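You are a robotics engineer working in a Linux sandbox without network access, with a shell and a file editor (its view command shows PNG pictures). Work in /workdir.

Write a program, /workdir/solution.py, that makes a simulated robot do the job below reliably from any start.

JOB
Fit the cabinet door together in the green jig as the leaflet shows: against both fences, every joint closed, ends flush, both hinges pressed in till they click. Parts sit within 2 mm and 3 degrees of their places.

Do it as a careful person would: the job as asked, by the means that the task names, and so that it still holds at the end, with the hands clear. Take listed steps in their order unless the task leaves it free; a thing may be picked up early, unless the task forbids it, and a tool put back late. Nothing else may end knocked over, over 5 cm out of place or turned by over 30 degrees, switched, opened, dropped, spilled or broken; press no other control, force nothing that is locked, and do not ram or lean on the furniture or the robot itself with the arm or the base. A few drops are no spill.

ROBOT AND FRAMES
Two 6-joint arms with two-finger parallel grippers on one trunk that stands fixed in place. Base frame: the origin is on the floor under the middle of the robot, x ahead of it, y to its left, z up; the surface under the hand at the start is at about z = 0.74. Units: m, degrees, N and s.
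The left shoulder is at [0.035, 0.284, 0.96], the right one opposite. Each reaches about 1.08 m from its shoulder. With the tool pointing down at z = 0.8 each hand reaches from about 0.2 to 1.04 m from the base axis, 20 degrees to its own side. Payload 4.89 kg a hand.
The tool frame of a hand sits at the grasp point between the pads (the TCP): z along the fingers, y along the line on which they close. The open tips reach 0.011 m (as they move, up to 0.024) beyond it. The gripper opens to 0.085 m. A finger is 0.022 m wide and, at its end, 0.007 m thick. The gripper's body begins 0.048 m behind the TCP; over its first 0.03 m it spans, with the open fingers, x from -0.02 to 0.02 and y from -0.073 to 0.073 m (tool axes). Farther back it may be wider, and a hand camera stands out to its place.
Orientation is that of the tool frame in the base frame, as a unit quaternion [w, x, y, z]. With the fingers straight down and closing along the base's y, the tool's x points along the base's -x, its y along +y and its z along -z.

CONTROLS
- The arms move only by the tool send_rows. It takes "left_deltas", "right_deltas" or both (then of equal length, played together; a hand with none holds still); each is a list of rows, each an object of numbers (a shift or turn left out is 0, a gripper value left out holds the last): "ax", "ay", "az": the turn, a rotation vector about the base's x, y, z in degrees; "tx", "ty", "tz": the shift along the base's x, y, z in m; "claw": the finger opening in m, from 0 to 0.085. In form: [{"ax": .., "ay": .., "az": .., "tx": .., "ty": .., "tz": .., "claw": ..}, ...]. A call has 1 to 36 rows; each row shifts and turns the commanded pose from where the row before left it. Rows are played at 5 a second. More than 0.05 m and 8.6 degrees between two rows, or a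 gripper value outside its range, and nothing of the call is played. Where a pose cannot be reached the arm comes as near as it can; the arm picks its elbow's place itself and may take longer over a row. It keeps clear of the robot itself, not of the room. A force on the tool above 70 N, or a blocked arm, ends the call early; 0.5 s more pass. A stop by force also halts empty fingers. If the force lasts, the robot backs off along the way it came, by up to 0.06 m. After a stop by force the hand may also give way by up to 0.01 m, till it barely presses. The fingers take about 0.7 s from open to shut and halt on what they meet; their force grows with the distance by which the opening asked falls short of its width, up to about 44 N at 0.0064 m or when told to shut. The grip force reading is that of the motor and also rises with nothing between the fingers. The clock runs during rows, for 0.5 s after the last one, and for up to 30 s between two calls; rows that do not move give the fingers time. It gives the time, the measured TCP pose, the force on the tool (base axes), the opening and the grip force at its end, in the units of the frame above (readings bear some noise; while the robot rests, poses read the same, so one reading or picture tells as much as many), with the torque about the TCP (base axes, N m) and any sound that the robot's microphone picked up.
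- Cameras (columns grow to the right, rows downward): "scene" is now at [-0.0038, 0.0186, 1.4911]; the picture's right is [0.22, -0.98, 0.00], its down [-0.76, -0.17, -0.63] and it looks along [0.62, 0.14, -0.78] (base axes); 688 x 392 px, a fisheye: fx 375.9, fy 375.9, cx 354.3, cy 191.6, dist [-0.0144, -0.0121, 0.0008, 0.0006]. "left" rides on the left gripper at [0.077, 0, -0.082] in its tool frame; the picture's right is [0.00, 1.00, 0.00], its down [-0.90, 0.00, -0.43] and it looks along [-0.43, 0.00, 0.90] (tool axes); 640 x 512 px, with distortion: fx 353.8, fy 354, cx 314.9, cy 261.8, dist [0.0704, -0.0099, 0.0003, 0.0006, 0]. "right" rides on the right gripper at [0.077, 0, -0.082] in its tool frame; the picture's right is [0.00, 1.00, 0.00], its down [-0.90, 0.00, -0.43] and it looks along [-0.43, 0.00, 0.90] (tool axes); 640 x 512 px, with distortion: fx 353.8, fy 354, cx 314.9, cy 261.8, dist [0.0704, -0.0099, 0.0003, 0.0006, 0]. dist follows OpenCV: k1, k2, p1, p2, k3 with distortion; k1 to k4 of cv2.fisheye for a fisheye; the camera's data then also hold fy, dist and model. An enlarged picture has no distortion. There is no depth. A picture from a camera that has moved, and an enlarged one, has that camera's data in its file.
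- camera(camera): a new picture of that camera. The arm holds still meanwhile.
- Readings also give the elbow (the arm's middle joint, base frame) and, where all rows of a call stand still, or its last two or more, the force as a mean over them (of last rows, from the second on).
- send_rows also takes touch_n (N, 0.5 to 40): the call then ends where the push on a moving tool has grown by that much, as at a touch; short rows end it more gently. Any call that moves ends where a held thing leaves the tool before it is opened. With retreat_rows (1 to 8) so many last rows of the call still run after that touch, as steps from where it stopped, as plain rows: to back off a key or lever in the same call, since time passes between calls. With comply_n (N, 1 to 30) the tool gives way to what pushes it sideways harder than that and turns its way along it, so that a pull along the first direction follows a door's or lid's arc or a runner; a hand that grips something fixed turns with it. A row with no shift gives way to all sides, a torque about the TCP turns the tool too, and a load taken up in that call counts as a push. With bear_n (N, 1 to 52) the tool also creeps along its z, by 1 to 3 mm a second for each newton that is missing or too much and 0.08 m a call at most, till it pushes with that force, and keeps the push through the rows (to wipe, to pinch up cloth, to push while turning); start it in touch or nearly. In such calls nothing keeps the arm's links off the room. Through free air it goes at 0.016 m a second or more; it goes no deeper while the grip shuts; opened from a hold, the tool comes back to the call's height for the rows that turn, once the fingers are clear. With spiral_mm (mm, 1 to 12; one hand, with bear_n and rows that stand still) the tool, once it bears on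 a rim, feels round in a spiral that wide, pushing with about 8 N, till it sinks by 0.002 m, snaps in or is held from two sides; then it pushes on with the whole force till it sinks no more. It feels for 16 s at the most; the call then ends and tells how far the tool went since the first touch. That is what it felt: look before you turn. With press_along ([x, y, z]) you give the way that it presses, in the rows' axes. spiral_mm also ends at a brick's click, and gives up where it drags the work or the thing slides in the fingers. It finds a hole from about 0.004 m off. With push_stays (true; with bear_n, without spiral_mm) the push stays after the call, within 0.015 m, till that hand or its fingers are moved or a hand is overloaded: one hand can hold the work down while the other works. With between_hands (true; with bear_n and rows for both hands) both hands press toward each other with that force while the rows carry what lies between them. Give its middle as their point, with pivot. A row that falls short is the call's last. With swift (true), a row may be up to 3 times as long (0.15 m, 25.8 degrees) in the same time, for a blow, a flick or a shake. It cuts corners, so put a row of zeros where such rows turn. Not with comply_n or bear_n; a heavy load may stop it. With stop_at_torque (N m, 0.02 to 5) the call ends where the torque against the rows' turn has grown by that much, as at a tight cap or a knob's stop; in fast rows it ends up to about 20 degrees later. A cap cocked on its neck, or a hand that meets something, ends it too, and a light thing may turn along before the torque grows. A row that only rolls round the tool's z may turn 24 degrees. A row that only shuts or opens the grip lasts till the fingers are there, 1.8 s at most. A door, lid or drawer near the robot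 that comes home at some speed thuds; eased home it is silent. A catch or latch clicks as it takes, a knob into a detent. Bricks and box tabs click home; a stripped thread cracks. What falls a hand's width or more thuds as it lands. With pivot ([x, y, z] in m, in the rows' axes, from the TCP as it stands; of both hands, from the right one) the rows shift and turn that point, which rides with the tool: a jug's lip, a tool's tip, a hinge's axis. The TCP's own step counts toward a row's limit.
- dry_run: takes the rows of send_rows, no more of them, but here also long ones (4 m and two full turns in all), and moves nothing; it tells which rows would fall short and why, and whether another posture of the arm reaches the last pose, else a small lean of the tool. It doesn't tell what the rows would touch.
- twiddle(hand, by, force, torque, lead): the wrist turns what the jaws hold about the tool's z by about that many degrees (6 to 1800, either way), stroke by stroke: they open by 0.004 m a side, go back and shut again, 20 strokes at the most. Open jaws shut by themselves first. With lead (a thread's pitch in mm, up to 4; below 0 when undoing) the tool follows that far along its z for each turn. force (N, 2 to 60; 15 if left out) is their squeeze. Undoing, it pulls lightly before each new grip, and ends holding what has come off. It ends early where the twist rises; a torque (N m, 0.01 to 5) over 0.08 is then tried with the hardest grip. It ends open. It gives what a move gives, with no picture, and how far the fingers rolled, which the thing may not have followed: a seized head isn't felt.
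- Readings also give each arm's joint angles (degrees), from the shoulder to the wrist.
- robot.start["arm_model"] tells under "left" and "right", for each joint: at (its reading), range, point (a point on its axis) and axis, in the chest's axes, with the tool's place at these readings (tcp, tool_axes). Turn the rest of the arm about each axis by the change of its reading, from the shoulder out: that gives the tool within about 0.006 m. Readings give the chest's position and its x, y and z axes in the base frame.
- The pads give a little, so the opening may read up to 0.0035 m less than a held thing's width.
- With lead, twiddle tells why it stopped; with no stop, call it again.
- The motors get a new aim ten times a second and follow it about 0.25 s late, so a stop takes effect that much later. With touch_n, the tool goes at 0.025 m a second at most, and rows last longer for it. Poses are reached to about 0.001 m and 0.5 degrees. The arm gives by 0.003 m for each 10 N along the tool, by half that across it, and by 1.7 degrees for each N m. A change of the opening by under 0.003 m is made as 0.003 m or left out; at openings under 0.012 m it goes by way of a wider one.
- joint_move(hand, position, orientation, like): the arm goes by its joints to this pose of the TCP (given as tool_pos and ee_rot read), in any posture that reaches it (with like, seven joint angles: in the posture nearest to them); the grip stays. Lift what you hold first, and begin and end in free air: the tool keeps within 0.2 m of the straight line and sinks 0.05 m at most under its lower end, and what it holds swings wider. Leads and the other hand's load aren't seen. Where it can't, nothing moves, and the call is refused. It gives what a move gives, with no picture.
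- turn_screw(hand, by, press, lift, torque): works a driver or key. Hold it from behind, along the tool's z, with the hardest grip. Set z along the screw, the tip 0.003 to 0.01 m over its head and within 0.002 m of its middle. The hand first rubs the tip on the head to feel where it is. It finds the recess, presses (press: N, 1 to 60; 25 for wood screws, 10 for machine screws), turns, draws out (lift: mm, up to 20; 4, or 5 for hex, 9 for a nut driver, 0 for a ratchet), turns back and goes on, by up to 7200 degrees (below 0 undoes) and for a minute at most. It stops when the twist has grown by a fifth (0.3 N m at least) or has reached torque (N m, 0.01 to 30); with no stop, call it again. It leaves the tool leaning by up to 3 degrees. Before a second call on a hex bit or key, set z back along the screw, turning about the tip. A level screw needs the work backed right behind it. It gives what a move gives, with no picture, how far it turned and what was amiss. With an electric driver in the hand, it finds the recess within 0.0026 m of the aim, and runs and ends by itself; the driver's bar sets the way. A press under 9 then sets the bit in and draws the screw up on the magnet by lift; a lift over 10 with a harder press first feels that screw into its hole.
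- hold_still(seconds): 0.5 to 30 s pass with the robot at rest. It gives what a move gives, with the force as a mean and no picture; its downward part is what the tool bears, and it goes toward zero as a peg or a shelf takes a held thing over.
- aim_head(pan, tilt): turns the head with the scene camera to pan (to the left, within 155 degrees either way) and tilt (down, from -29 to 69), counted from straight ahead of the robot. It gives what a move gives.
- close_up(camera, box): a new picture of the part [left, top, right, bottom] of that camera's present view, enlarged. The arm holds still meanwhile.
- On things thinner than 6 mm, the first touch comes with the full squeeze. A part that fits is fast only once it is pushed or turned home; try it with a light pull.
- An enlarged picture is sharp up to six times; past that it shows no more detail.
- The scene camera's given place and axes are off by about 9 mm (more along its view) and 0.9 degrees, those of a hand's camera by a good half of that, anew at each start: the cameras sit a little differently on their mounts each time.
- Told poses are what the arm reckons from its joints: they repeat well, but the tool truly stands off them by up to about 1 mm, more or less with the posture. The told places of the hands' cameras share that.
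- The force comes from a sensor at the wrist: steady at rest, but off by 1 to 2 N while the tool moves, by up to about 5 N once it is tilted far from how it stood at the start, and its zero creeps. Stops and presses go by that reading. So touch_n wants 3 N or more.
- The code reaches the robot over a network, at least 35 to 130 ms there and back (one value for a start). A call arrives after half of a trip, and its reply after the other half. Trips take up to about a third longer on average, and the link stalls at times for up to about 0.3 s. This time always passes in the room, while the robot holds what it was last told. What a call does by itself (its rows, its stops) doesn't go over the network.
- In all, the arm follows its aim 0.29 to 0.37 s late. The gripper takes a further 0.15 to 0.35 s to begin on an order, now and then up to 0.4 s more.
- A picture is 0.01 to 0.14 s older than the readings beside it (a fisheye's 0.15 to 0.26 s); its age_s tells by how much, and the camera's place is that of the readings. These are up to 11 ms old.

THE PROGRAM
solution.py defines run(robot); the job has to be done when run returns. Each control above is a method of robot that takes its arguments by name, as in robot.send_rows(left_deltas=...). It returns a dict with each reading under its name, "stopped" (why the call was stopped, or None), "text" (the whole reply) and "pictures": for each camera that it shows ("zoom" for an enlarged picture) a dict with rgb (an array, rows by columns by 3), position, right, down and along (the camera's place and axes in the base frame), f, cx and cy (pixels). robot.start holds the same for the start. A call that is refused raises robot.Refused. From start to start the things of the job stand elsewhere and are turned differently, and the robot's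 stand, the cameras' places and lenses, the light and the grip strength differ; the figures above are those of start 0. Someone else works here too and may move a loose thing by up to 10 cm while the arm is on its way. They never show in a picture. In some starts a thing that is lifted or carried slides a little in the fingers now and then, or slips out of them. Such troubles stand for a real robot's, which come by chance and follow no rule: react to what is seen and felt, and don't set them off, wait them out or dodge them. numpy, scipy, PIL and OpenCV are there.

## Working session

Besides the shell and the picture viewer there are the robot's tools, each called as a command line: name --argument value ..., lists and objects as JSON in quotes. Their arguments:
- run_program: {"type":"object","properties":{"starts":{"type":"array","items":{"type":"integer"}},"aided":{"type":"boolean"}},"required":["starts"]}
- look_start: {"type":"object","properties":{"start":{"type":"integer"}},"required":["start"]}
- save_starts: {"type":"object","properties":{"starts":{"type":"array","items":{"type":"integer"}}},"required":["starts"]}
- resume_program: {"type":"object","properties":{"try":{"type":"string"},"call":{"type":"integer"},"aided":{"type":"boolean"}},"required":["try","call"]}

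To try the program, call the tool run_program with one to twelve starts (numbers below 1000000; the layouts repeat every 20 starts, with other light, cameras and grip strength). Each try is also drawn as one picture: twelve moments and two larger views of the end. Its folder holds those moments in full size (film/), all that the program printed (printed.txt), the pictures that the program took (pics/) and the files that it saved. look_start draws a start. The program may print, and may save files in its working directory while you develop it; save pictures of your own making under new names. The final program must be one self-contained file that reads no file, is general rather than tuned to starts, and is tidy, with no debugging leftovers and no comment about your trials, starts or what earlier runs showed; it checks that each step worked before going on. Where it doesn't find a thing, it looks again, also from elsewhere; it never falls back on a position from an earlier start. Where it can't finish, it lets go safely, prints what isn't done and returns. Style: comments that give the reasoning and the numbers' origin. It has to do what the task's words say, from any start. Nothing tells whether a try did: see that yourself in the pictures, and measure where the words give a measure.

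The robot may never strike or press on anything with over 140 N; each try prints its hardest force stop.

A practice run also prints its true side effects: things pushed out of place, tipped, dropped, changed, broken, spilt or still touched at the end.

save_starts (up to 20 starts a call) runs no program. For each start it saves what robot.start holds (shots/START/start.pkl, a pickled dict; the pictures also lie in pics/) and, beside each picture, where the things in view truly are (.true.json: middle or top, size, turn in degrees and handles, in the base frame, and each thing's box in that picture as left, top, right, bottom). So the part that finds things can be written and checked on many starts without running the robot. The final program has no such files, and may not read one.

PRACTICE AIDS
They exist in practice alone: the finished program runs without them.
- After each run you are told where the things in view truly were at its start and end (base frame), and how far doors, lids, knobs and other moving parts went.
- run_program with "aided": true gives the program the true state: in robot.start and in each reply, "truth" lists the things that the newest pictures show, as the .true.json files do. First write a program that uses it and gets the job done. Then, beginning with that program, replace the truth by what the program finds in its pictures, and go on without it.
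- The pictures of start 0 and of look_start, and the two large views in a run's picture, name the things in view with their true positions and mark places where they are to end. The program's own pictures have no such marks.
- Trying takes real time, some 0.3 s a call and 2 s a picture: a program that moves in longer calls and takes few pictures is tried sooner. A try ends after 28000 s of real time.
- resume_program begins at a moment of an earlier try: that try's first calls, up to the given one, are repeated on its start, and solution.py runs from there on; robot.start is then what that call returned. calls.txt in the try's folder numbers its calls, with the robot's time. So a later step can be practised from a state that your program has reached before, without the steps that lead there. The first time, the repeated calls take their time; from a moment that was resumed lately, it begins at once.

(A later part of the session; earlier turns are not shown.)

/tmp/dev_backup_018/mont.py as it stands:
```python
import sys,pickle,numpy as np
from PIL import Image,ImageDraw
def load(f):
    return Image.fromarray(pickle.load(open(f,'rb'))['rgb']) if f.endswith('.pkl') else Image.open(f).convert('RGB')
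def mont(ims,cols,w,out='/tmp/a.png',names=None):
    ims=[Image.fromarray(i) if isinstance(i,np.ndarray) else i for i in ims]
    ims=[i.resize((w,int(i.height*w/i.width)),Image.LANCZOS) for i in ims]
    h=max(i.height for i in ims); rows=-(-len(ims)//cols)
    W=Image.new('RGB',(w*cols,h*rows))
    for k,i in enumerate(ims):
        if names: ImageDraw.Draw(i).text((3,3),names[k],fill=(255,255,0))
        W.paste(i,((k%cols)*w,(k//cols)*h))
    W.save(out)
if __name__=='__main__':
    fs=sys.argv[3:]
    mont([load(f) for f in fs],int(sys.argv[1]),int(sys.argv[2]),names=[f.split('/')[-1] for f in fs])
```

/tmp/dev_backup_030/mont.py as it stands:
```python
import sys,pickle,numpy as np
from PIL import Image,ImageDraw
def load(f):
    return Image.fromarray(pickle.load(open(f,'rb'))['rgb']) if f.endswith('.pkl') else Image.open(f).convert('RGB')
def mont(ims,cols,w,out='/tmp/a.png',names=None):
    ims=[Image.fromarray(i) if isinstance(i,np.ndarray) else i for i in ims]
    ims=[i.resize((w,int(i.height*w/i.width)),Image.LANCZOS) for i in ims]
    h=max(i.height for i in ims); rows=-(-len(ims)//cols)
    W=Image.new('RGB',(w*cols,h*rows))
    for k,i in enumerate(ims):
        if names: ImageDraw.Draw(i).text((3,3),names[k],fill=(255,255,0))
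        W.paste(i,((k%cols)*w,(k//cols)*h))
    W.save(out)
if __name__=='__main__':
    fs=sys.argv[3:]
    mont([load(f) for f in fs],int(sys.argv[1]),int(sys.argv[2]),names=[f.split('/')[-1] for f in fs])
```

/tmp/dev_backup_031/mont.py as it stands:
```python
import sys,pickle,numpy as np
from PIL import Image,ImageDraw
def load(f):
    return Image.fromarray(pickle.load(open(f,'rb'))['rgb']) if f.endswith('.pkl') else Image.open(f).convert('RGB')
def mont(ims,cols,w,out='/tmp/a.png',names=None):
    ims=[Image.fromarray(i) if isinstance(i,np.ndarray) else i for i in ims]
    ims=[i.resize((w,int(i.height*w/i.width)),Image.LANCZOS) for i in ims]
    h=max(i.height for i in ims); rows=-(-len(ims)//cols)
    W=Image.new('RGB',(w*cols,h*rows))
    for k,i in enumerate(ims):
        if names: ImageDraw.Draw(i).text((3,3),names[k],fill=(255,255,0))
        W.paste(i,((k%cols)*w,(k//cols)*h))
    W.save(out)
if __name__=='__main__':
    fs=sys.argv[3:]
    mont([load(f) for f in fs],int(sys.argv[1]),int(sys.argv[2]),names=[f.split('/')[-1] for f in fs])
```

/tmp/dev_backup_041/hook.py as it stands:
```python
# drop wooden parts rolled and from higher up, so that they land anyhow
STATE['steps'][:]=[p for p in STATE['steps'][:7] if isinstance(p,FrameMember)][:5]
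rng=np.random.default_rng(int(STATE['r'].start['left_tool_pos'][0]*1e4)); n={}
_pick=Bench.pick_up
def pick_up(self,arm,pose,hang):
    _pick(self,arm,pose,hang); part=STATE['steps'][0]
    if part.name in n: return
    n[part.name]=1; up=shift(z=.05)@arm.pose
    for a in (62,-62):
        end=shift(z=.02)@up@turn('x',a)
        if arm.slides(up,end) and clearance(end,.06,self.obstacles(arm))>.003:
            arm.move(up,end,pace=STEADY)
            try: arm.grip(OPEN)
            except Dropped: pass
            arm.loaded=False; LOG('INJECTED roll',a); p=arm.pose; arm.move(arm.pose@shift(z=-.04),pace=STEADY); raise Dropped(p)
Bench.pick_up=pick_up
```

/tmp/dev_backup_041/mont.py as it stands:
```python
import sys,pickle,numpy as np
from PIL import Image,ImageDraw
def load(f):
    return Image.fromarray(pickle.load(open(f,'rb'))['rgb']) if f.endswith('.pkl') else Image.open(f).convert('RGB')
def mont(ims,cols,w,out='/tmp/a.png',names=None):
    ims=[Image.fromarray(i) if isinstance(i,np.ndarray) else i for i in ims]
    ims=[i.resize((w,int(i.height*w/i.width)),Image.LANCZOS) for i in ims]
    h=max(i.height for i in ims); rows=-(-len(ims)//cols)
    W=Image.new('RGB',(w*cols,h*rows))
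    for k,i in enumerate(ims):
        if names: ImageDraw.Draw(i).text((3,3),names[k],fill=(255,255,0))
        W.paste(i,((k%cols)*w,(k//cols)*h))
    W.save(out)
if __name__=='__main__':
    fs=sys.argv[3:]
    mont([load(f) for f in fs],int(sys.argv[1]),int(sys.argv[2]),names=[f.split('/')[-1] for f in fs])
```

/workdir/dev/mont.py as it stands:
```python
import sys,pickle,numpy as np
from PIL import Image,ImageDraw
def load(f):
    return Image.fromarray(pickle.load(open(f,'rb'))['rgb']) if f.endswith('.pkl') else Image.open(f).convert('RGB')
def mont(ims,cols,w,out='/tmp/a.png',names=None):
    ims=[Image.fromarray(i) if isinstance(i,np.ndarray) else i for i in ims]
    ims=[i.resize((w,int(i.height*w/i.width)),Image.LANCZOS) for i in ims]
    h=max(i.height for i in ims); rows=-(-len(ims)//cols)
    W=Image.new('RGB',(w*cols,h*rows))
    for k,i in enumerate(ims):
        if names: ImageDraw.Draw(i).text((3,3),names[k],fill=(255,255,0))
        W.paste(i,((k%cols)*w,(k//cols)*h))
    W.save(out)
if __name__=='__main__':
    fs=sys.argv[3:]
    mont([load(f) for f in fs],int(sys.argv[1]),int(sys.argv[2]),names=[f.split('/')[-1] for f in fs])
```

run_program --starts '[60,61,62,63,64,65,66,67,68,69]'

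```text
start 60: the program ran to its end; ended at 798 s after 439 calls; force stops 0; side effects: none; picture: runs/054_start60/film.png
truly, at the start (base frame, m): bored stile middle [0.751, 0.284, 0.749], turned 4.0 degrees; plain stile middle [0.742, 0.381, 0.749], turned 0.0 degrees; end rail middle [0.7, -0.216, 0.749], turned -108.0 degrees; middle rail middle [0.964, -0.128, 0.749], turned 166.0 degrees; end rail middle [0.671, -0.361, 0.749], turned 69.0 degrees; door panel middle [0.825, -0.28, 0.801], turned 0.0 degrees; door panel middle [0.895, -0.28, 0.801], turned 0.0 degrees; press-in hinge middle [0.733, 0.586, 0.749], turned 179.0 degrees; press-in hinge middle [0.813, 0.574, 0.749], turned -118.0 degrees; hinge holder middle [0.79, 0.49, 0.751], turned 2.0 degrees
truly, at the end (base frame, m): 
The door is together.

start 61: the program ran to its end; ended at 893 s after 506 calls; force stops 0; side effects: none; picture: runs/054_start61/film.png
truly, at the start (base frame, m): bored stile middle [0.723, 0.341, 0.749], turned 0.0 degrees; plain stile middle [0.742, 0.44, 0.749], turned 3.0 degrees; end rail middle [0.667, -0.258, 0.749], turned -85.0 degrees; middle rail middle [0.639, -0.156, 0.749], turned -77.0 degrees; end rail middle [0.63, -0.347, 0.749], turned 98.0 degrees; door panel middle [0.809, -0.261, 0.801], turned 0.0 degrees; door panel middle [0.866, -0.22, 0.801], turned 0.0 degrees; press-in hinge middle [0.609, 0.588, 0.749], turned 150.0 degrees; press-in hinge middle [0.785, 0.638, 0.749], turned 143.0 degrees; hinge holder middle [0.725, 0.526, 0.751], turned 2.0 degrees
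truly, at the end (base frame, m): bored stile middle [0.812, 0.1, 0.761], turned -90.0 degrees; plain stile middle [0.638, 0.1, 0.761], turned -90.0 degrees; end rail middle [0.725, 0.24, 0.761], turned -90.0 degrees; middle rail middle [0.725, 0.1, 0.761], turned -90.0 degrees; end rail middle [0.725, -0.04, 0.761], turned 90.0 degrees; door panel middle [0.724, 0.17, 0.761], turned -90.0 degrees; door panel middle [0.724, 0.03, 0.761], turned -91.0 degrees; press-in hinge middle [0.819, 0.0, 0.802], turned -90.0 degrees; press-in hinge middle [0.819, 0.2, 0.802], turned -90.0 degrees; hinge holder middle [0.725, 0.526, 0.751], turned 2.0 degrees; panel holder middle [0.837, -0.24, 0.757], turned -55.0 degrees
bored stile: a part slipped out of the fingers
first end rail: the first end rail is no longer where it was
The door is together.

start 62: the program ran to its end; ended at 803 s after 433 calls; force stops 0; side effects: none; picture: runs/054_start62/film.png
truly, at the start (base frame, m): bored stile middle [0.743, 0.386, 0.749], turned 1.0 degrees; plain stile middle [0.773, 0.497, 0.749], turned -2.0 degrees; end rail middle [0.671, -0.201, 0.749], turned -87.0 degrees; middle rail middle [0.668, -0.105, 0.749], turned 99.0 degrees; end rail middle [0.707, -0.382, 0.749], turned -98.0 degrees; door panel middle [0.818, -0.207, 0.801], turned 0.0 degrees; door panel middle [0.877, -0.169, 0.801], turned 0.0 degrees; press-in hinge middle [0.724, 0.66, 0.749], turned -89.0 degrees; press-in hinge middle [0.891, 0.642, 0.759], turned -73.0 degrees; hinge holder middle [0.799, 0.603, 0.751], turned 8.0 degrees; panel holder middle [0.847, -0.188, 0.757], turned -56.0 degrees
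truly, at the end (base frame, m): 
The door is together.

start 63: the program ran to its end; ended at 858 s after 499 calls; force stops 0; side effects: none; picture: runs/054_start63/film.png
truly, at the start (base frame, m): bored stile middle [0.819, 0.256, 0.749], turned -177.0 degrees; plain stile middle [0.64, 0.349, 0.749], turned -1.0 degrees; end rail middle [0.505, -0.515, 0.749], turned 76.0 degrees; middle rail middle [0.509, -0.24, 0.749], turned -98.0 degrees; end rail middle [0.59, -0.363, 0.749], turned 160.0 degrees; door panel middle [0.738, -0.306, 0.801], turned -90.0 degrees; door panel middle [0.801, -0.336, 0.801], turned -90.0 degrees; press-in hinge middle [0.575, 0.514, 0.749], turned -25.0 degrees; press-in hinge middle [0.687, 0.533, 0.749], turned -155.0 degrees; panel holder middle [0.769, -0.321, 0.757], turned -115.0 degrees; hinge holder middle [0.62, 0.43, 0.751], turned 0.0 degrees
truly, at the end (base frame, m): bored stile middle [0.712, 0.0, 0.761], turned -90.0 degrees; plain stile middle [0.538, 0.0, 0.761], turned -90.0 degrees; end rail middle [0.625, 0.14, 0.761], turned -90.0 degrees; middle rail middle [0.625, -0.001, 0.761], turned -90.0 degrees; end rail middle [0.625, -0.141, 0.761], turned 90.0 degrees; door panel middle [0.624, 0.07, 0.761], turned -90.0 degrees; door panel middle [0.624, -0.07, 0.761], turned -90.0 degrees; press-in hinge middle [0.719, -0.1, 0.802], turned -90.0 degrees; press-in hinge middle [0.719, 0.1, 0.802], turned -90.0 degrees; hinge holder middle [0.62, 0.43, 0.751], turned 0.0 degrees; panel holder middle [0.769, -0.321, 0.757], turned -115.0 degrees
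The door is together.

start 64: the program ran to its end; ended at 838 s after 451 calls; force stops 0; side effects: none; picture: runs/054_start64/film.png
truly, at the start (base frame, m): bored stile middle [0.645, 0.389, 0.749], turned -4.0 degrees; plain stile middle [0.67, 0.5, 0.749], turned 1.0 degrees; end rail middle [0.556, -0.141, 0.749], turned -128.0 degrees; middle rail middle [0.514, -0.346, 0.749], turned -1.0 degrees; end rail middle [0.632, -0.353, 0.749], turned -133.0 degrees; door panel middle [0.674, -0.139, 0.801], turned 0.0 degrees; door panel middle [0.744, -0.146, 0.801], turned 0.0 degrees; press-in hinge middle [0.501, 0.637, 0.759], turned -33.0 degrees; press-in hinge middle [0.677, 0.643, 0.749], turned -5.0 degrees; panel holder middle [0.709, -0.142, 0.757], turned -95.0 degrees; hinge holder middle [0.559, 0.62, 0.751], turned 11.0 degrees; leaflet middle [0.961, 0.221, 0.873], turned -101.0 degrees
truly, at the end (base frame, m): bored stile middle [0.712, 0.15, 0.761], turned -90.0 degrees; plain stile middle [0.538, 0.15, 0.761], turned -90.0 degrees; end rail middle [0.625, 0.01, 0.761], turned 90.0 degrees; middle rail middle [0.625, 0.149, 0.761], turned 90.0 degrees; end rail middle [0.625, 0.29, 0.761], turned -90.0 degrees; door panel middle [0.624, 0.219, 0.761], turned -90.0 degrees; door panel middle [0.625, 0.08, 0.761], turned -90.0 degrees; press-in hinge middle [0.719, 0.25, 0.802], turned -90.0 degrees; press-in hinge middle [0.719, 0.05, 0.802], turned -90.0 degrees; hinge holder middle [0.56, 0.62, 0.751], turned 11.0 degrees; panel holder middle [0.709, -0.142, 0.757], turned -95.0 degrees
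The door is together.

start 65: the program ran to its end; ended at 837 s after 473 calls; force stops 0; side effects: none; picture: runs/054_start65/film.png
truly, at the start (base frame, m): bored stile middle [0.73, 0.292, 0.749], turned -2.0 degrees; plain stile middle [0.795, 0.402, 0.749], turned 1.0 degrees; end rail middle [0.61, -0.273, 0.749], turned -90.0 degrees; middle rail middle [0.618, -0.179, 0.749], turned 72.0 degrees; end rail middle [0.62, -0.445, 0.749], turned -102.0 degrees; door panel middle [0.763, -0.223, 0.801], turned -90.0 degrees; door panel middle [0.822, -0.26, 0.801], turned -90.0 degrees; press-in hinge middle [0.73, 0.549, 0.749], turned -3.0 degrees; press-in hinge middle [0.847, 0.532, 0.749], turned 34.0 degrees; panel holder middle [0.793, -0.242, 0.757], turned -122.0 degrees
truly, at the end (base frame, m): bored stile middle [0.812, 0.049, 0.761], turned -90.0 degrees; plain stile middle [0.638, 0.05, 0.761], turned -90.0 degrees; end rail middle [0.725, 0.19, 0.761], turned -90.0 degrees; middle rail middle [0.725, 0.049, 0.761], turned 90.0 degrees; end rail middle [0.725, -0.09, 0.761], turned 90.0 degrees; door panel middle [0.724, 0.119, 0.761], turned -91.0 degrees; door panel middle [0.724, -0.021, 0.761], turned -90.0 degrees; press-in hinge middle [0.819, -0.051, 0.802], turned -90.0 degrees; press-in hinge middle [0.819, 0.149, 0.802], turned -90.0 degrees; hinge holder middle [0.728, 0.477, 0.751], turned -1.0 degrees; panel holder middle [0.793, -0.242, 0.757], turned -122.0 degrees
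The door is together.

start 66: the program ran to its end; ended at 903 s after 493 calls; force stops 0; side effects: none; picture: runs/054_start66/film.png
truly, at the start (base frame, m): bored stile middle [0.757, 0.242, 0.749], turned -3.0 degrees; plain stile middle [0.821, 0.339, 0.749], turned 2.0 degrees; end rail middle [0.651, -0.313, 0.749], turned -89.0 degrees; middle rail middle [0.635, -0.229, 0.749], turned -93.0 degrees; end rail middle [0.593, -0.453, 0.749], turned 25.0 degrees; door panel middle [0.878, -0.332, 0.801], turned -90.0 degrees; door panel middle [0.945, -0.31, 0.801], turned -90.0 degrees; press-in hinge middle [0.721, 0.506, 0.749], turned -84.0 degrees; press-in hinge middle [0.805, 0.56, 0.749], turned -133.0 degrees
truly, at the end (base frame, m): bored stile middle [0.812, 0.0, 0.761], turned -90.0 degrees; plain stile middle [0.638, 0.0, 0.761], turned -90.0 degrees; end rail middle [0.725, 0.14, 0.761], turned -90.0 degrees; middle rail middle [0.725, 0.0, 0.761], turned -90.0 degrees; end rail middle [0.725, -0.14, 0.761], turned 90.0 degrees; door panel middle [0.724, 0.071, 0.761], turned -91.0 degrees; door panel middle [0.724, -0.071, 0.761], turned -90.0 degrees; press-in hinge middle [0.819, -0.1, 0.802], turned -90.0 degrees; press-in hinge middle [0.819, 0.1, 0.802], turned -90.0 degrees; hinge holder middle [0.802, 0.456, 0.751], turned 8.0 degrees
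bored stile: the bored stile is no longer where it was
second end rail: a part slipped out of the fingers
second hinge: a part slipped out of the fingers
The door is together.

start 67: the program ran to its end; ended at 830 s after 450 calls; force stops 0; side effects: none; picture: runs/054_start67/film.png
truly, at the start (base frame, m): bored stile middle [0.714, 0.293, 0.749], turned -1.0 degrees; plain stile middle [0.824, 0.396, 0.749], turned 7.0 degrees; end rail middle [0.622, -0.307, 0.749], turned -89.0 degrees; middle rail middle [0.613, -0.224, 0.749], turned -75.0 degrees; end rail middle [0.705, -0.465, 0.749], turned -92.0 degrees; door panel middle [0.796, -0.279, 0.801], turned 0.0 degrees; door panel middle [0.861, -0.255, 0.801], turned 0.0 degrees; press-in hinge middle [0.78, 0.638, 0.749], turned -150.0 degrees; press-in hinge middle [0.883, 0.569, 0.749], turned 45.0 degrees; panel holder middle [0.829, -0.267, 0.757], turned -69.0 degrees; hinge holder middle [0.769, 0.525, 0.751], turned -10.0 degrees
truly, at the end (base frame, m): bored stile middle [0.812, 0.05, 0.761], turned -90.0 degrees; plain stile middle [0.638, 0.05, 0.761], turned -90.0 degrees; end rail middle [0.725, -0.091, 0.761], turned 90.0 degrees; middle rail middle [0.725, 0.05, 0.761], turned -90.0 degrees; end rail middle [0.725, 0.19, 0.761], turned -90.0 degrees; door panel middle [0.724, 0.12, 0.761], turned -90.0 degrees; door panel middle [0.724, -0.021, 0.761], turned -90.0 degrees; press-in hinge middle [0.819, 0.15, 0.802], turned -90.0 degrees; press-in hinge middle [0.819, -0.05, 0.802], turned -90.0 degrees; hinge holder middle [0.769, 0.525, 0.751], turned -10.0 degrees; panel holder middle [0.829, -0.267, 0.757], turned -69.0 degrees
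The door is together.

start 68: the program ran to its end; ended at 1009 s after 550 calls; force stops 0; side effects: none; picture: runs/054_start68/film.png
truly, at the start (base frame, m): bored stile middle [0.84, 0.359, 0.749], turned 175.0 degrees; plain stile middle [0.818, 0.451, 0.749], turned 2.0 degrees; end rail middle [0.676, -0.3, 0.749], turned 3.0 degrees; middle rail middle [0.753, -0.149, 0.749], turned -92.0 degrees; end rail middle [0.909, -0.347, 0.749], turned 88.0 degrees; door panel middle [0.919, -0.233, 0.801], turned -90.0 degrees; door panel middle [0.975, -0.191, 0.801], turned -90.0 degrees; press-in hinge middle [0.679, 0.582, 0.759], turned 26.0 degrees; press-in hinge middle [0.895, 0.648, 0.749], turned 137.0 degrees; panel holder middle [0.947, -0.212, 0.757], turned -53.0 degrees; hinge holder middle [0.788, 0.535, 0.751], turned -3.0 degrees
truly, at the end (base frame, m): bored stile middle [0.912, 0.1, 0.761], turned -90.0 degrees; plain stile middle [0.738, 0.1, 0.761], turned -90.0 degrees; end rail middle [0.825, 0.24, 0.761], turned -90.0 degrees; middle rail middle [0.825, 0.099, 0.761], turned -90.0 degrees; end rail middle [0.825, -0.04, 0.761], turned 90.0 degrees; door panel middle [0.824, 0.17, 0.761], turned 90.0 degrees; door panel middle [0.824, 0.029, 0.761], turned -90.0 degrees; press-in hinge middle [0.919, 0.0, 0.802], turned -90.0 degrees; press-in hinge middle [0.919, 0.2, 0.802], turned -90.0 degrees; hinge holder middle [0.788, 0.535, 0.751], turned -3.0 degrees
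first end rail: a part slipped out of the fingers
first panel: a part slipped out of the fingers
The door is together.

start 69: the program ran to its end; ended at 955 s after 504 calls; force stops 0; side effects: none; picture: runs/054_start69/film.png
truly, at the start (base frame, m): bored stile middle [0.837, 0.333, 0.749], turned 1.0 degrees; plain stile middle [0.872, 0.442, 0.749], turned 1.0 degrees; end rail middle [0.799, -0.219, 0.749], turned -21.0 degrees; middle rail middle [0.641, -0.121, 0.749], turned 4.0 degrees; end rail middle [0.71, -0.384, 0.749], turned -17.0 degrees; door panel middle [0.939, -0.245, 0.801], turned 0.0 degrees; door panel middle [1.009, -0.239, 0.801], turned 0.0 degrees; press-in hinge middle [0.705, 0.511, 0.749], turned 23.0 degrees; press-in hinge middle [0.842, 0.612, 0.749], turned 62.0 degrees
truly, at the end (base frame, m): 
bored stile: the bored stile is no longer where it was
The door is together.
```

```bash
cd /workdir; md5sum solution.py; ls runs/054_start60 runs/054_start60/film; ls runs/054_start60/pics | tail -8; python3 -c "
from PIL import Image
for s in (60,62,69):
    im=Image.open(f'runs/054_start{s}/film.png'); print(im.size)
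"
```

```text
408dbf1e0b873fc3c7ffe35e972f4792  solution.py
runs/054_start60:
calls.txt
film
film.png
pics
printed.txt
solution.py

runs/054_start60/film:
00_0s.png
01_34s.png
02_59s.png
03_98s.png
04_142s.png
05_177s.png
06_250s.png
07_314s.png
08_442s.png
09_614s.png
10_686s.png
11_798s.png
452_zoom.json
452_zoom.png
454_zoom.json
454_zoom.png
457_zoom.json
457_zoom.png
459_right.json
459_right.png
(1280, 1000)
(1280, 1000)
(1280, 1000)
```

View /workdir/runs/054_start60/film.png

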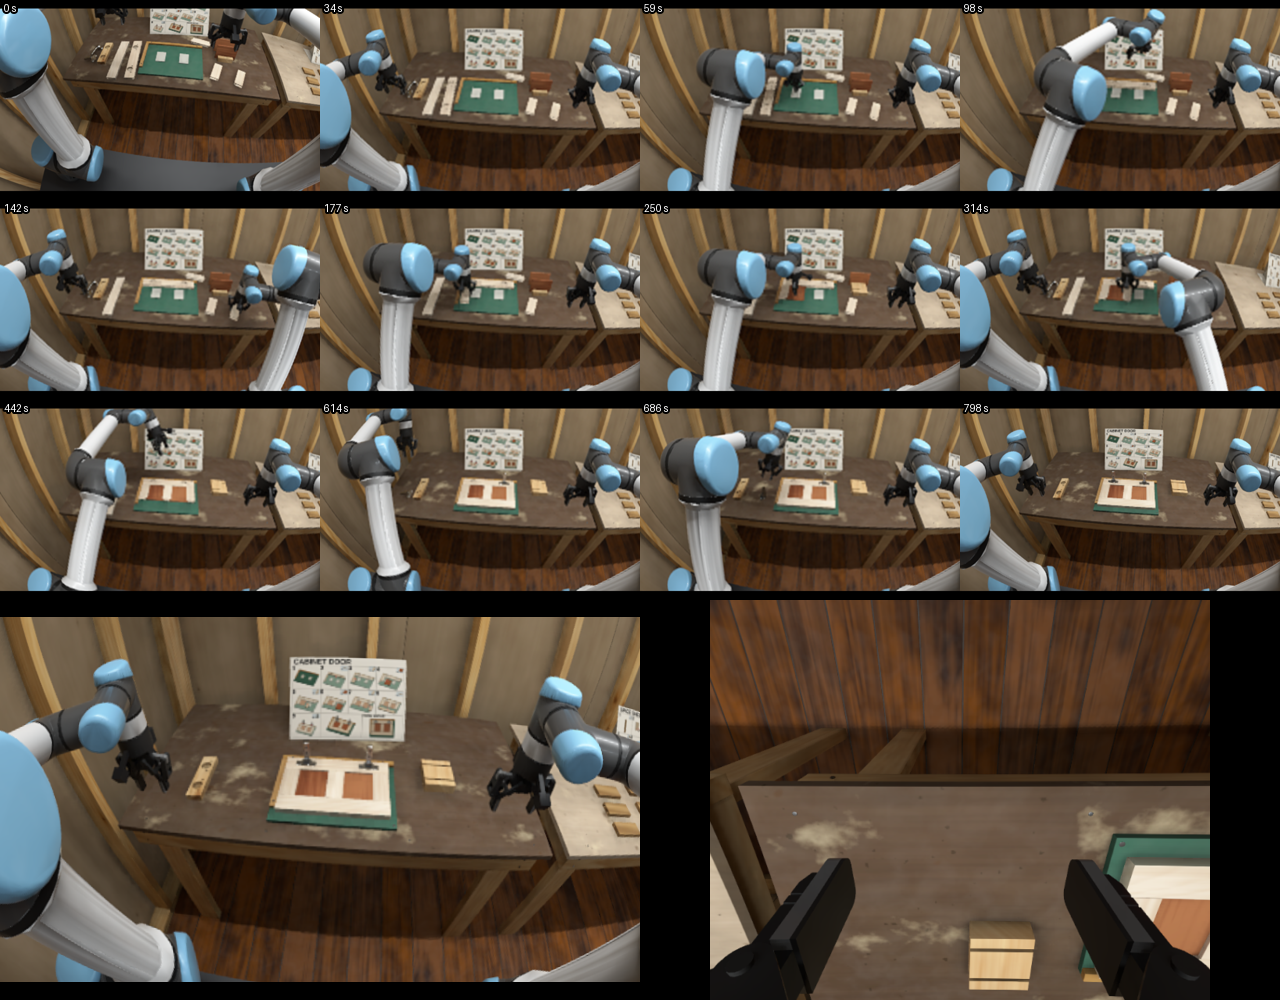

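```bash
cd /workdir; for s in 60 62 69; do echo == $s; tail -22 runs/054_start$s/calls.txt | cut -c1-150; ls runs/054_start$s/pics/*.png | tail -8 | xargs -n1 basename | tr '\n' ' '; echo; grep -c -i click runs/054_start$s/calls.txt; done; cat dev/res.sh; sed -n 1,200p dev/p8_job.py
```

```text
== 60
418 765.6 s send_rows
419 767.3 s send_rows
420 768.2 s send_rows
421 769.5 s send_rows
422 771.0 s send_rows
423 774.2 s send_rows
424 775.5 s send_rows
425 776.8 s send_rows
426 778.4 s send_rows
427 779.3 s send_rows
428 780.8 s send_rows
429 782.3 s send_rows
430 783.4 s send_rows
431 784.6 s send_rows
432 785.9 s send_rows
433 787.6 s send_rows
434 788.5 s send_rows
435 789.8 s send_rows
436 791.2 s send_rows
437 792.7 s send_rows
438 794.2 s send_rows
439 798.5 s send_rows
422_zoom.png 424_left.png 430_zoom.png 450_left.png 452_zoom.png 454_zoom.png 457_zoom.png 459_right.png 
0
== 62
412 769.0 s send_rows
413 770.3 s send_rows
414 772.1 s send_rows
415 773.1 s send_rows
416 774.4 s send_rows
417 775.9 s send_rows
418 779.3 s send_rows
419 780.6 s send_rows
420 782.0 s send_rows
421 783.7 s send_rows
422 784.6 s send_rows
423 786.2 s send_rows
424 787.7 s send_rows
425 788.8 s send_rows
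426 790.1 s send_rows
427 792.0 s send_rows
428 792.9 s send_rows
429 794.2 s send_rows
430 795.7 s send_rows
431 797.2 s send_rows
432 798.8 s send_rows
433 803.1 s send_rows
416_zoom.png 418_left.png 425_zoom.png 444_left.png 446_zoom.png 448_zoom.png 450_zoom.png 452_left.png 
0
== 69
483 922.4 s send_rows
484 923.8 s send_rows
485 925.1 s send_rows
486 926.9 s send_rows
487 927.7 s send_rows
488 929.0 s send_rows
489 930.5 s send_rows
490 933.8 s send_rows
491 935.0 s send_rows
492 936.3 s send_rows
493 938.1 s send_rows
494 938.9 s send_rows
495 940.4 s send_rows
496 941.9 s send_rows
497 943.0 s send_rows
498 944.6 s send_rows
499 945.5 s send_rows
500 946.7 s send_rows
501 948.2 s send_rows
502 949.5 s send_rows
503 950.9 s send_rows
504 955.2 s send_rows
491_zoom.png 493_left.png 500_zoom.png 519_left.png 521_zoom.png 523_zoom.png 526_zoom.png 528_right.png 
0
#!/bin/bash
echo "$1 $2" > /workdir/dev/resume.txt; /workdir/dev/build.sh d_run.py
# ---------------------------------------------------------------------------------------------
# The job
# ---------------------------------------------------------------------------------------------

def leaflet(bench):
    """The parts in the leaflet's order. Their places follow from the fences and their sizes."""
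    return [FrameMember(bench, "bored stile", BORED_STILE, shift(0.087) @ turn("z", -90), (-12.5, -12), True),
            FrameMember(bench, "first end rail", END_RAIL, shift(0, 0.14), (-30, -12.5), True),
            Panel(bench, "first panel", 0.07),
            FrameMember(bench, "middle rail", MIDDLE_RAIL, shift(), (-86, -12.5), False),
            Panel(bench, "second panel", -0.07),
            FrameMember(bench, "second end rail", END_RAIL, shift(0, -0.14) @ turn("z", 180), (-86, -13), False),
            FrameMember(bench, "plain stile", PLAIN_STILE, shift(-0.087) @ turn("z", 90), (-24, -12), True),
            Hinge(bench, "first hinge", -0.1),
            Hinge(bench, "second hinge", 0.1)]


def complete(bench, part):
    """Works on a part till it is seen in its place. Three rounds do when nothing goes wrong."""
    if part in bench.fitted:
        bench.fitted.remove(part)
    searches, troubled = 0, False
    for _ in range(20):
        SAVE(bench, part)
        try:
            if troubled:
                bench.recover()
            troubled = False
            if part.advance():
                bench.fitted.append(part)
                return
        except Trouble as trouble:
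            print(f"{part.name}: {trouble}")
            LOG('TROUBLE', trouble)
            troubled = True
            if isinstance(trouble, Dropped):
                part.fell_at = trouble.point
            searches += isinstance(trouble, Missing)
            if searches == 2:
                raise
    raise Trouble(f"the {part.name} could not be fitted")


def with_checks(parts):
    """The parts in order, with two rounds in which earlier ones are checked and set right: before
    the plain stile hides the panels' last edges, and after the hinges have been pressed in."""
    frame, panels = ([part for part in parts if isinstance(part, kind)] for kind in (FrameMember, Panel))
    return parts[:6] + parts[:5] + parts[6:] + frame + panels


def run(robot):
    bench = Bench(robot)
    parts = leaflet(bench)
    try:
        bench.find_jig()
        for part in with_checks(parts):
            complete(bench, part)
        print("The door is together.")
    except (Trouble, robot.Refused) as trouble:
        left_over = ", ".join(part.name for part in parts if part not in bench.fitted)
        print(f"Stopping because {trouble}. Not fitted: {left_over}.")
    finally:
        bench.withdraw()
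```

```bash
cd /workdir; cmp solution.py /tmp/solution_final_b.py && cp solution.py dev/solution_final_b.py && printf 'def run(robot):\n    robot.camera(camera="scene")\n' > solution.py; cat solution.py
```

```text
def run(robot):
    robot.camera(camera="scene")
```

resume_program --try "054_start60" --call 439

```text
start 60: the program ran to its end; ended at 799 s after 1 calls; force stops 0; side effects: none; picture: runs/055_start60/film.png
truly, at the start (base frame, m): bored stile middle [0.751, 0.284, 0.749], turned 4.0 degrees; plain stile middle [0.742, 0.381, 0.749], turned 0.0 degrees; end rail middle [0.7, -0.216, 0.749], turned -108.0 degrees; middle rail middle [0.964, -0.128, 0.749], turned 166.0 degrees; end rail middle [0.671, -0.361, 0.749], turned 69.0 degrees; door panel middle [0.825, -0.28, 0.801], turned 0.0 degrees; door panel middle [0.895, -0.28, 0.801], turned 0.0 degrees; press-in hinge middle [0.733, 0.586, 0.749], turned 179.0 degrees; press-in hinge middle [0.813, 0.574, 0.749], turned -118.0 degrees; hinge holder middle [0.79, 0.49, 0.751], turned 2.0 degrees
truly, at the end (base frame, m):
```

resume_program --try "054_start62" --call 433

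```text
start 62: the program ran to its end; ended at 803 s after 1 calls; force stops 0; side effects: none; picture: runs/056_start62/film.png
truly, at the start (base frame, m): bored stile middle [0.743, 0.386, 0.749], turned 1.0 degrees; plain stile middle [0.773, 0.497, 0.749], turned -2.0 degrees; end rail middle [0.671, -0.201, 0.749], turned -87.0 degrees; middle rail middle [0.668, -0.105, 0.749], turned 99.0 degrees; end rail middle [0.707, -0.382, 0.749], turned -98.0 degrees; door panel middle [0.818, -0.207, 0.801], turned 0.0 degrees; door panel middle [0.877, -0.169, 0.801], turned 0.0 degrees; press-in hinge middle [0.724, 0.66, 0.749], turned -89.0 degrees; press-in hinge middle [0.891, 0.642, 0.759], turned -73.0 degrees; hinge holder middle [0.799, 0.603, 0.751], turned 8.0 degrees; panel holder middle [0.847, -0.188, 0.757], turned -56.0 degrees
truly, at the end (base frame, m):
```

resume_program --try "054_start69" --call 504

```text
start 69: the program ran to its end; ended at 955 s after 1 calls; force stops 0; side effects: none; picture: runs/057_start69/film.png
truly, at the start (base frame, m): bored stile middle [0.837, 0.333, 0.749], turned 1.0 degrees; plain stile middle [0.872, 0.442, 0.749], turned 1.0 degrees; end rail middle [0.799, -0.219, 0.749], turned -21.0 degrees; middle rail middle [0.641, -0.121, 0.749], turned 4.0 degrees; end rail middle [0.71, -0.384, 0.749], turned -17.0 degrees; door panel middle [0.939, -0.245, 0.801], turned 0.0 degrees; door panel middle [1.009, -0.239, 0.801], turned 0.0 degrees; press-in hinge middle [0.705, 0.511, 0.749], turned 23.0 degrees; press-in hinge middle [0.842, 0.612, 0.749], turned 62.0 degrees
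truly, at the end (base frame, m):
```

```bash
cd /workdir; cp dev/solution_final_b.py solution.py; md5sum solution.py
```

```text
408dbf1e0b873fc3c7ffe35e972f4792  solution.py
```

```bash
cd /workdir; cat > solution.py <<'EOF'
def run(robot):
    def show(tag, r):
        t = r.get("truth") or []
        print(tag, len(t))
        return t
    best = show("start", robot.start)
    for tag, call in (("scene", lambda: robot.camera(camera="scene")),
                      ("zoom", lambda: robot.close_up(camera="scene", box=[260, 110, 450, 250])),
                      ("head", lambda: robot.aim_head(pan=12, tilt=50)),
                      ("scene2", lambda: robot.camera(camera="scene"))):
        t = show(tag, call())
        if len(t) > len(best):
            best = t
    for t in best:
        print({k: v for k, v in t.items() if k in ("name", "centre", "yaw", "tilt")})
EOF
sed -n 1,80p dev/d_run.py
```

```text
import pickle,time,os
np.set_printoptions(precision=2,suppress=True,linewidth=170)
STATE={}
def LOG(*a):
    with open('log.txt','a') as f: print(f"[{STATE['r'].n} {STATE['r'].clock:.0f}s]",*a,file=f)
class Spy:
    def __init__(s,r): s.r=r; s.n=0; s.clock=r.start['clock']; s.start=r.start; s.Refused=r.Refused; s.truth=None
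    def __getattr__(s,k):
        f=getattr(s.r,k)
        def g(**kw):
            o=f(**kw); s.n+=1; s.clock=o.get('clock',s.clock)
            if o.get('stopped') and 'as was asked' not in o['stopped']: LOG('STOPPED',o['stopped'])
            for key in o:
                if key not in s.start and 'mean force' not in key and 'joints allow' not in key and key not in('taken','truth') and not key.startswith('stopped in') and 'times; it' not in key and 'stops so far' not in key: LOG('KEY',key,o[key])
            if o.get('truth') and o.get('pictures'): s.truth=o['truth']
            return o
        return g
_view=Arm.view
def view(self,*a,**k):
    v=_view(self,*a,**k); r=STATE['r']
    cv2.imwrite(f'v{r.n:03d}.png',v.rgb[...,::-1])
    d={k:x for k,x in v.__dict__.items() if k not in('rgb','slopes','clear')}
    STATE.setdefault('views',{})[r.n]=dict(view=d,hand=self.name,opening=self.opening,jig=self.jig,truth=r.truth)
    pickle.dump(STATE['views'],open('views.pkl','wb'))
    return v
Arm.view=view
class Pk(pickle.Pickler):
    def persistent_id(s,o):
        if isinstance(o,Spy): return 'robot'
        if isinstance(o,Shape): return [k for k,v in globals().items() if v is o][0]
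        if isinstance(o,type) and globals().get(o.__name__) is o and o.__module__==Shape.__module__: return o.__name__
class Up(pickle.Unpickler):
    def persistent_load(s,p): return STATE['r'] if p=='robot' else globals()[p]
def SAVE(bench,part):
    r=STATE['r']; LOG('--',part.name)
    if not os.path.exists('start.pkl'): pickle.dump(r.start,open('start.pkl','wb'))
    with open(f'state_{r.n}.pkl','wb') as f: Pk(f).dump((bench,STATE['steps']))
def LOAD():
    t,n=open('/workdir/dev/resume.txt').read().split(); r=STATE['r']; r.n=int(n)
    r.start=pickle.load(open(f'/workdir/runs/{t}/start.pkl','rb'))
    return Up(open(f'/workdir/runs/{t}/state_{n}.pkl','rb')).load()
def run(robot):
    robot=STATE['r']=Spy(robot); t0=time.time()
    if robot.clock>0: bench,steps=LOAD()
    else:
      bench=Bench(robot); bench.find_jig()
      for a in (bench.left,bench.right): LOG(a.name,a.jig[:3,3]*1e3,round(yaw_of(a.jig),2),a.mount[:3,3]*1e3)
      steps=leaflet(bench)
      if os.path.exists('/workdir/dev/only.txt'): steps=[steps[int(i)] for i in open('/workdir/dev/only.txt').read().split()]
      else: steps=with_checks(steps)
    STATE['steps']=steps; STATE['bench']=bench
    if os.path.exists('/workdir/dev/hook.py'): exec(open('/workdir/dev/hook.py').read(),globals())
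    try:
        while steps: complete(bench,steps[0]); last=steps.pop(0)
    except (Trouble,SystemExit) as e: LOG('GAVE UP',e); print(e)
    else: LOG('DONE'); bench.look(bench.left,bench.left.jig[:3,3],.34,yaw=0); SAVE(bench,last)
    bench.withdraw()
def TRUE(pose,name='press-in hinge',c=(0,.0015,.03)):
    c=apply(pose,c); T=[t for t in STATE['r'].truth or [] if t['name']==name.replace('panel','door panel')]; s=f"at {c*1e3} yaw {yaw_of(pose):.1f} tilt {tilt_of(pose):.1f}"
    if not T: return s
    t=min(T,key=lambda t:norm(c-t['centre'])); return s+f" err {(c-t['centre'])*1e3} true yaw {t['yaw']} tilt {t.get('tilt')}"
```

resume_program --try "054_start69" --call 504 --aided true

```text
start 69: the program ran to its end; ended at 957 s after 4 calls; force stops 0; side effects: none; picture: runs/058_start69/film.png
truly, at the start (base frame, m): bored stile middle [0.837, 0.333, 0.749], turned 1.0 degrees; plain stile middle [0.872, 0.442, 0.749], turned 1.0 degrees; end rail middle [0.799, -0.219, 0.749], turned -21.0 degrees; middle rail middle [0.641, -0.121, 0.749], turned 4.0 degrees; end rail middle [0.71, -0.384, 0.749], turned -17.0 degrees; door panel middle [0.939, -0.245, 0.801], turned 0.0 degrees; door panel middle [1.009, -0.239, 0.801], turned 0.0 degrees; press-in hinge middle [0.705, 0.511, 0.749], turned 23.0 degrees; press-in hinge middle [0.842, 0.612, 0.749], turned 62.0 degrees
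truly, at the end (base frame, m): 
start 0
scene 0
zoom 0
head 0
scene2 0
```

```bash
cd /workdir; cp solution.py dev/stub_truth.py; cp dev/solution_final_b.py solution.py; md5sum solution.py
```

```text
408dbf1e0b873fc3c7ffe35e972f4792  solution.py
```

```bash
cd /workdir/dev; for s in 60 62 69; do ls ../runs/054_start$s/pics/*.png | tail -12 | xargs -n1 basename | tr '\n' ' '; echo; done; python3 mont.py 4 480 ../runs/054_start60/pics/{430,452,454,457}_zoom.png ../runs/054_start62/pics/{425,446,448,450}_zoom.png ../runs/054_start69/pics/{500,521,523,526}_zoom.png; cat ../runs/054_start60/pics/457_zoom.json | head -40
```

```text
404_zoom.png 406_zoom.png 408_left.png 420_zoom.png 422_zoom.png 424_left.png 430_zoom.png 450_left.png 452_zoom.png 454_zoom.png 457_zoom.png 459_right.png 
397_zoom.png 399_zoom.png 401_left.png 414_zoom.png 416_zoom.png 418_left.png 425_zoom.png 444_left.png 446_zoom.png 448_zoom.png 450_zoom.png 452_left.png 
472_zoom.png 474_zoom.png 476_left.png 489_zoom.png 491_zoom.png 493_left.png 500_zoom.png 519_left.png 521_zoom.png 523_zoom.png 526_zoom.png 528_right.png 
{"position": [0.7727, -0.0872, 1.0307], "right": [0.5016, 0.8651, -0.0041], "down": [0.8651, -0.5015, 0.011], "along": [0.0074, -0.0091, -0.9999], "f": 663.4, "cx": 316.2, "cy": 259.3, "age_s": 0.114}
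```

View /tmp/a.png

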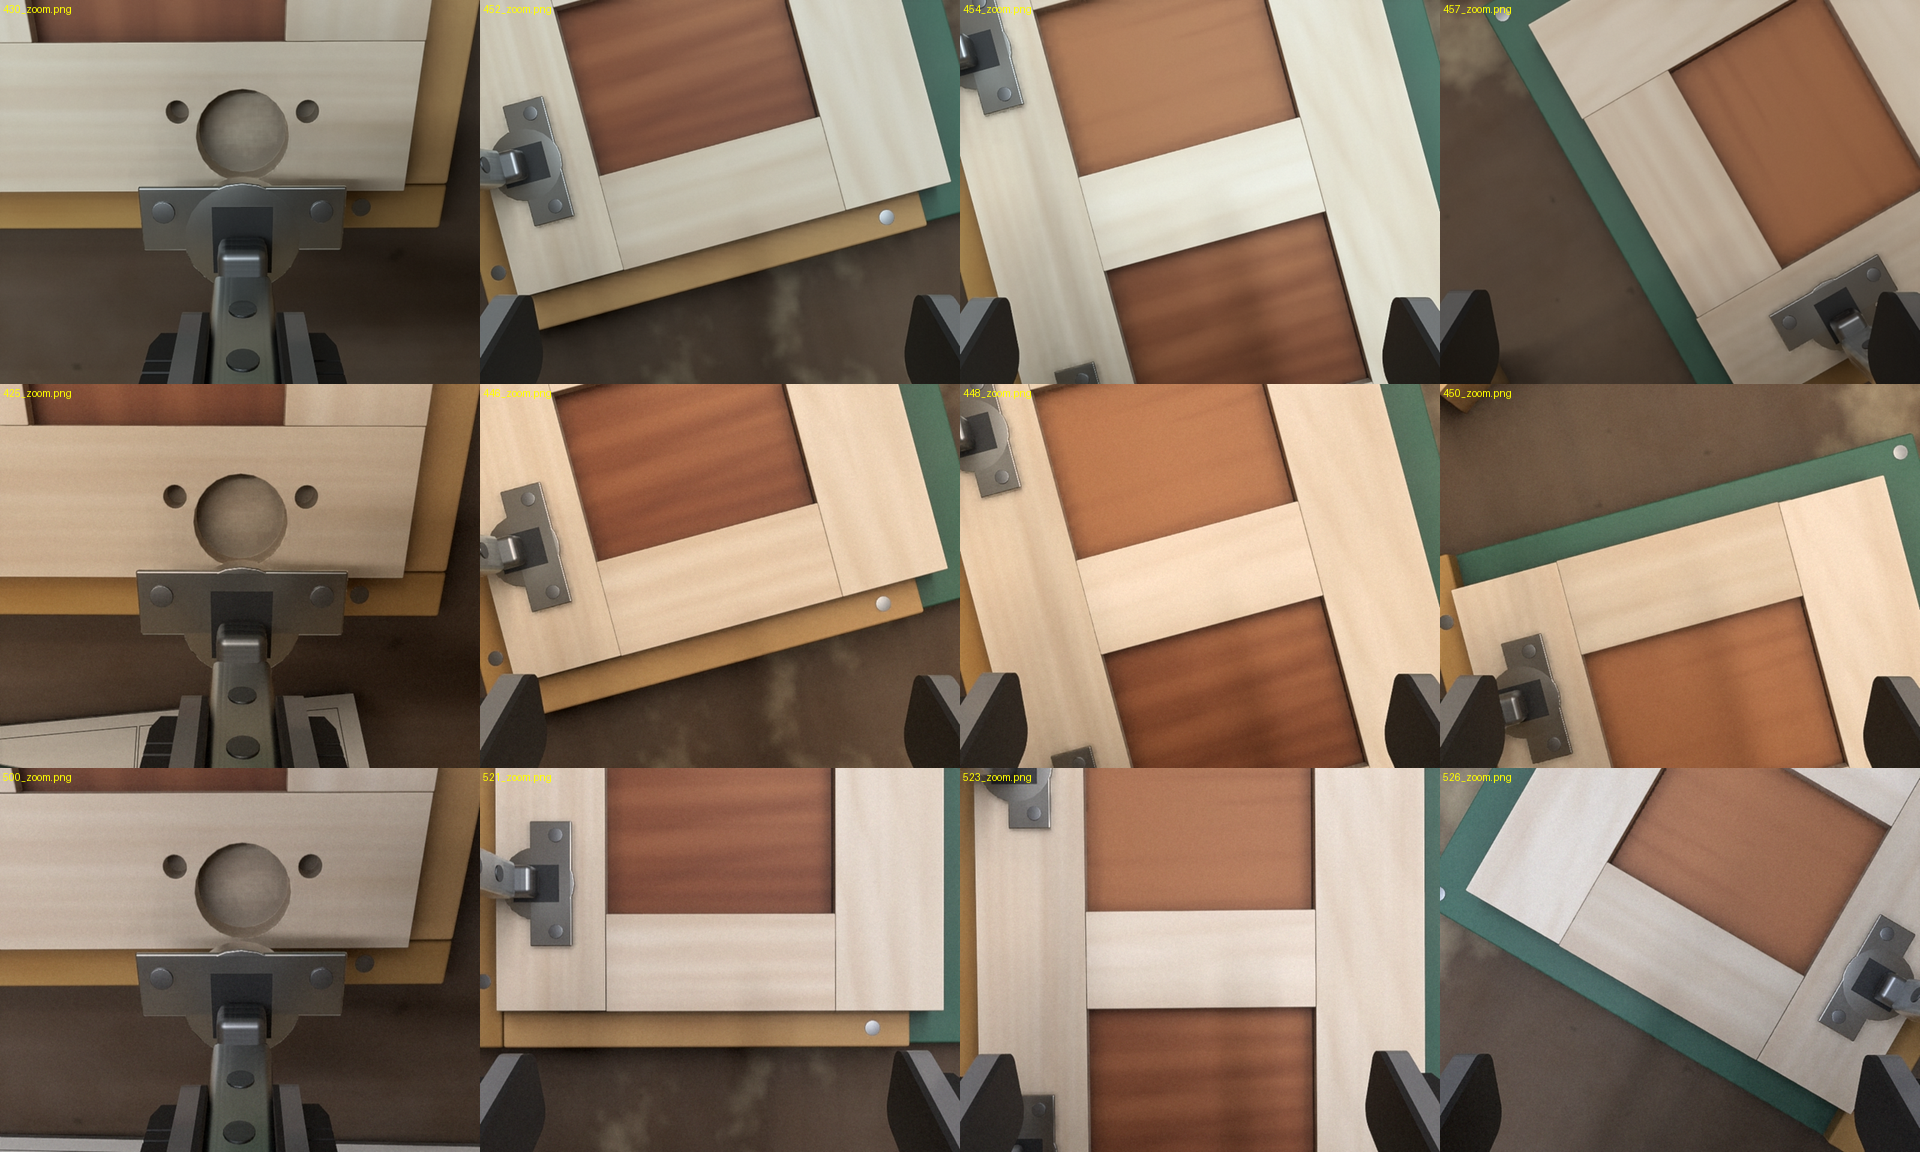

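```bash
cd /workdir; md5sum solution.py /tmp/solution_final_b.py
```

```text
408dbf1e0b873fc3c7ffe35e972f4792  solution.py
408dbf1e0b873fc3c7ffe35e972f4792  /tmp/solution_final_b.py
```

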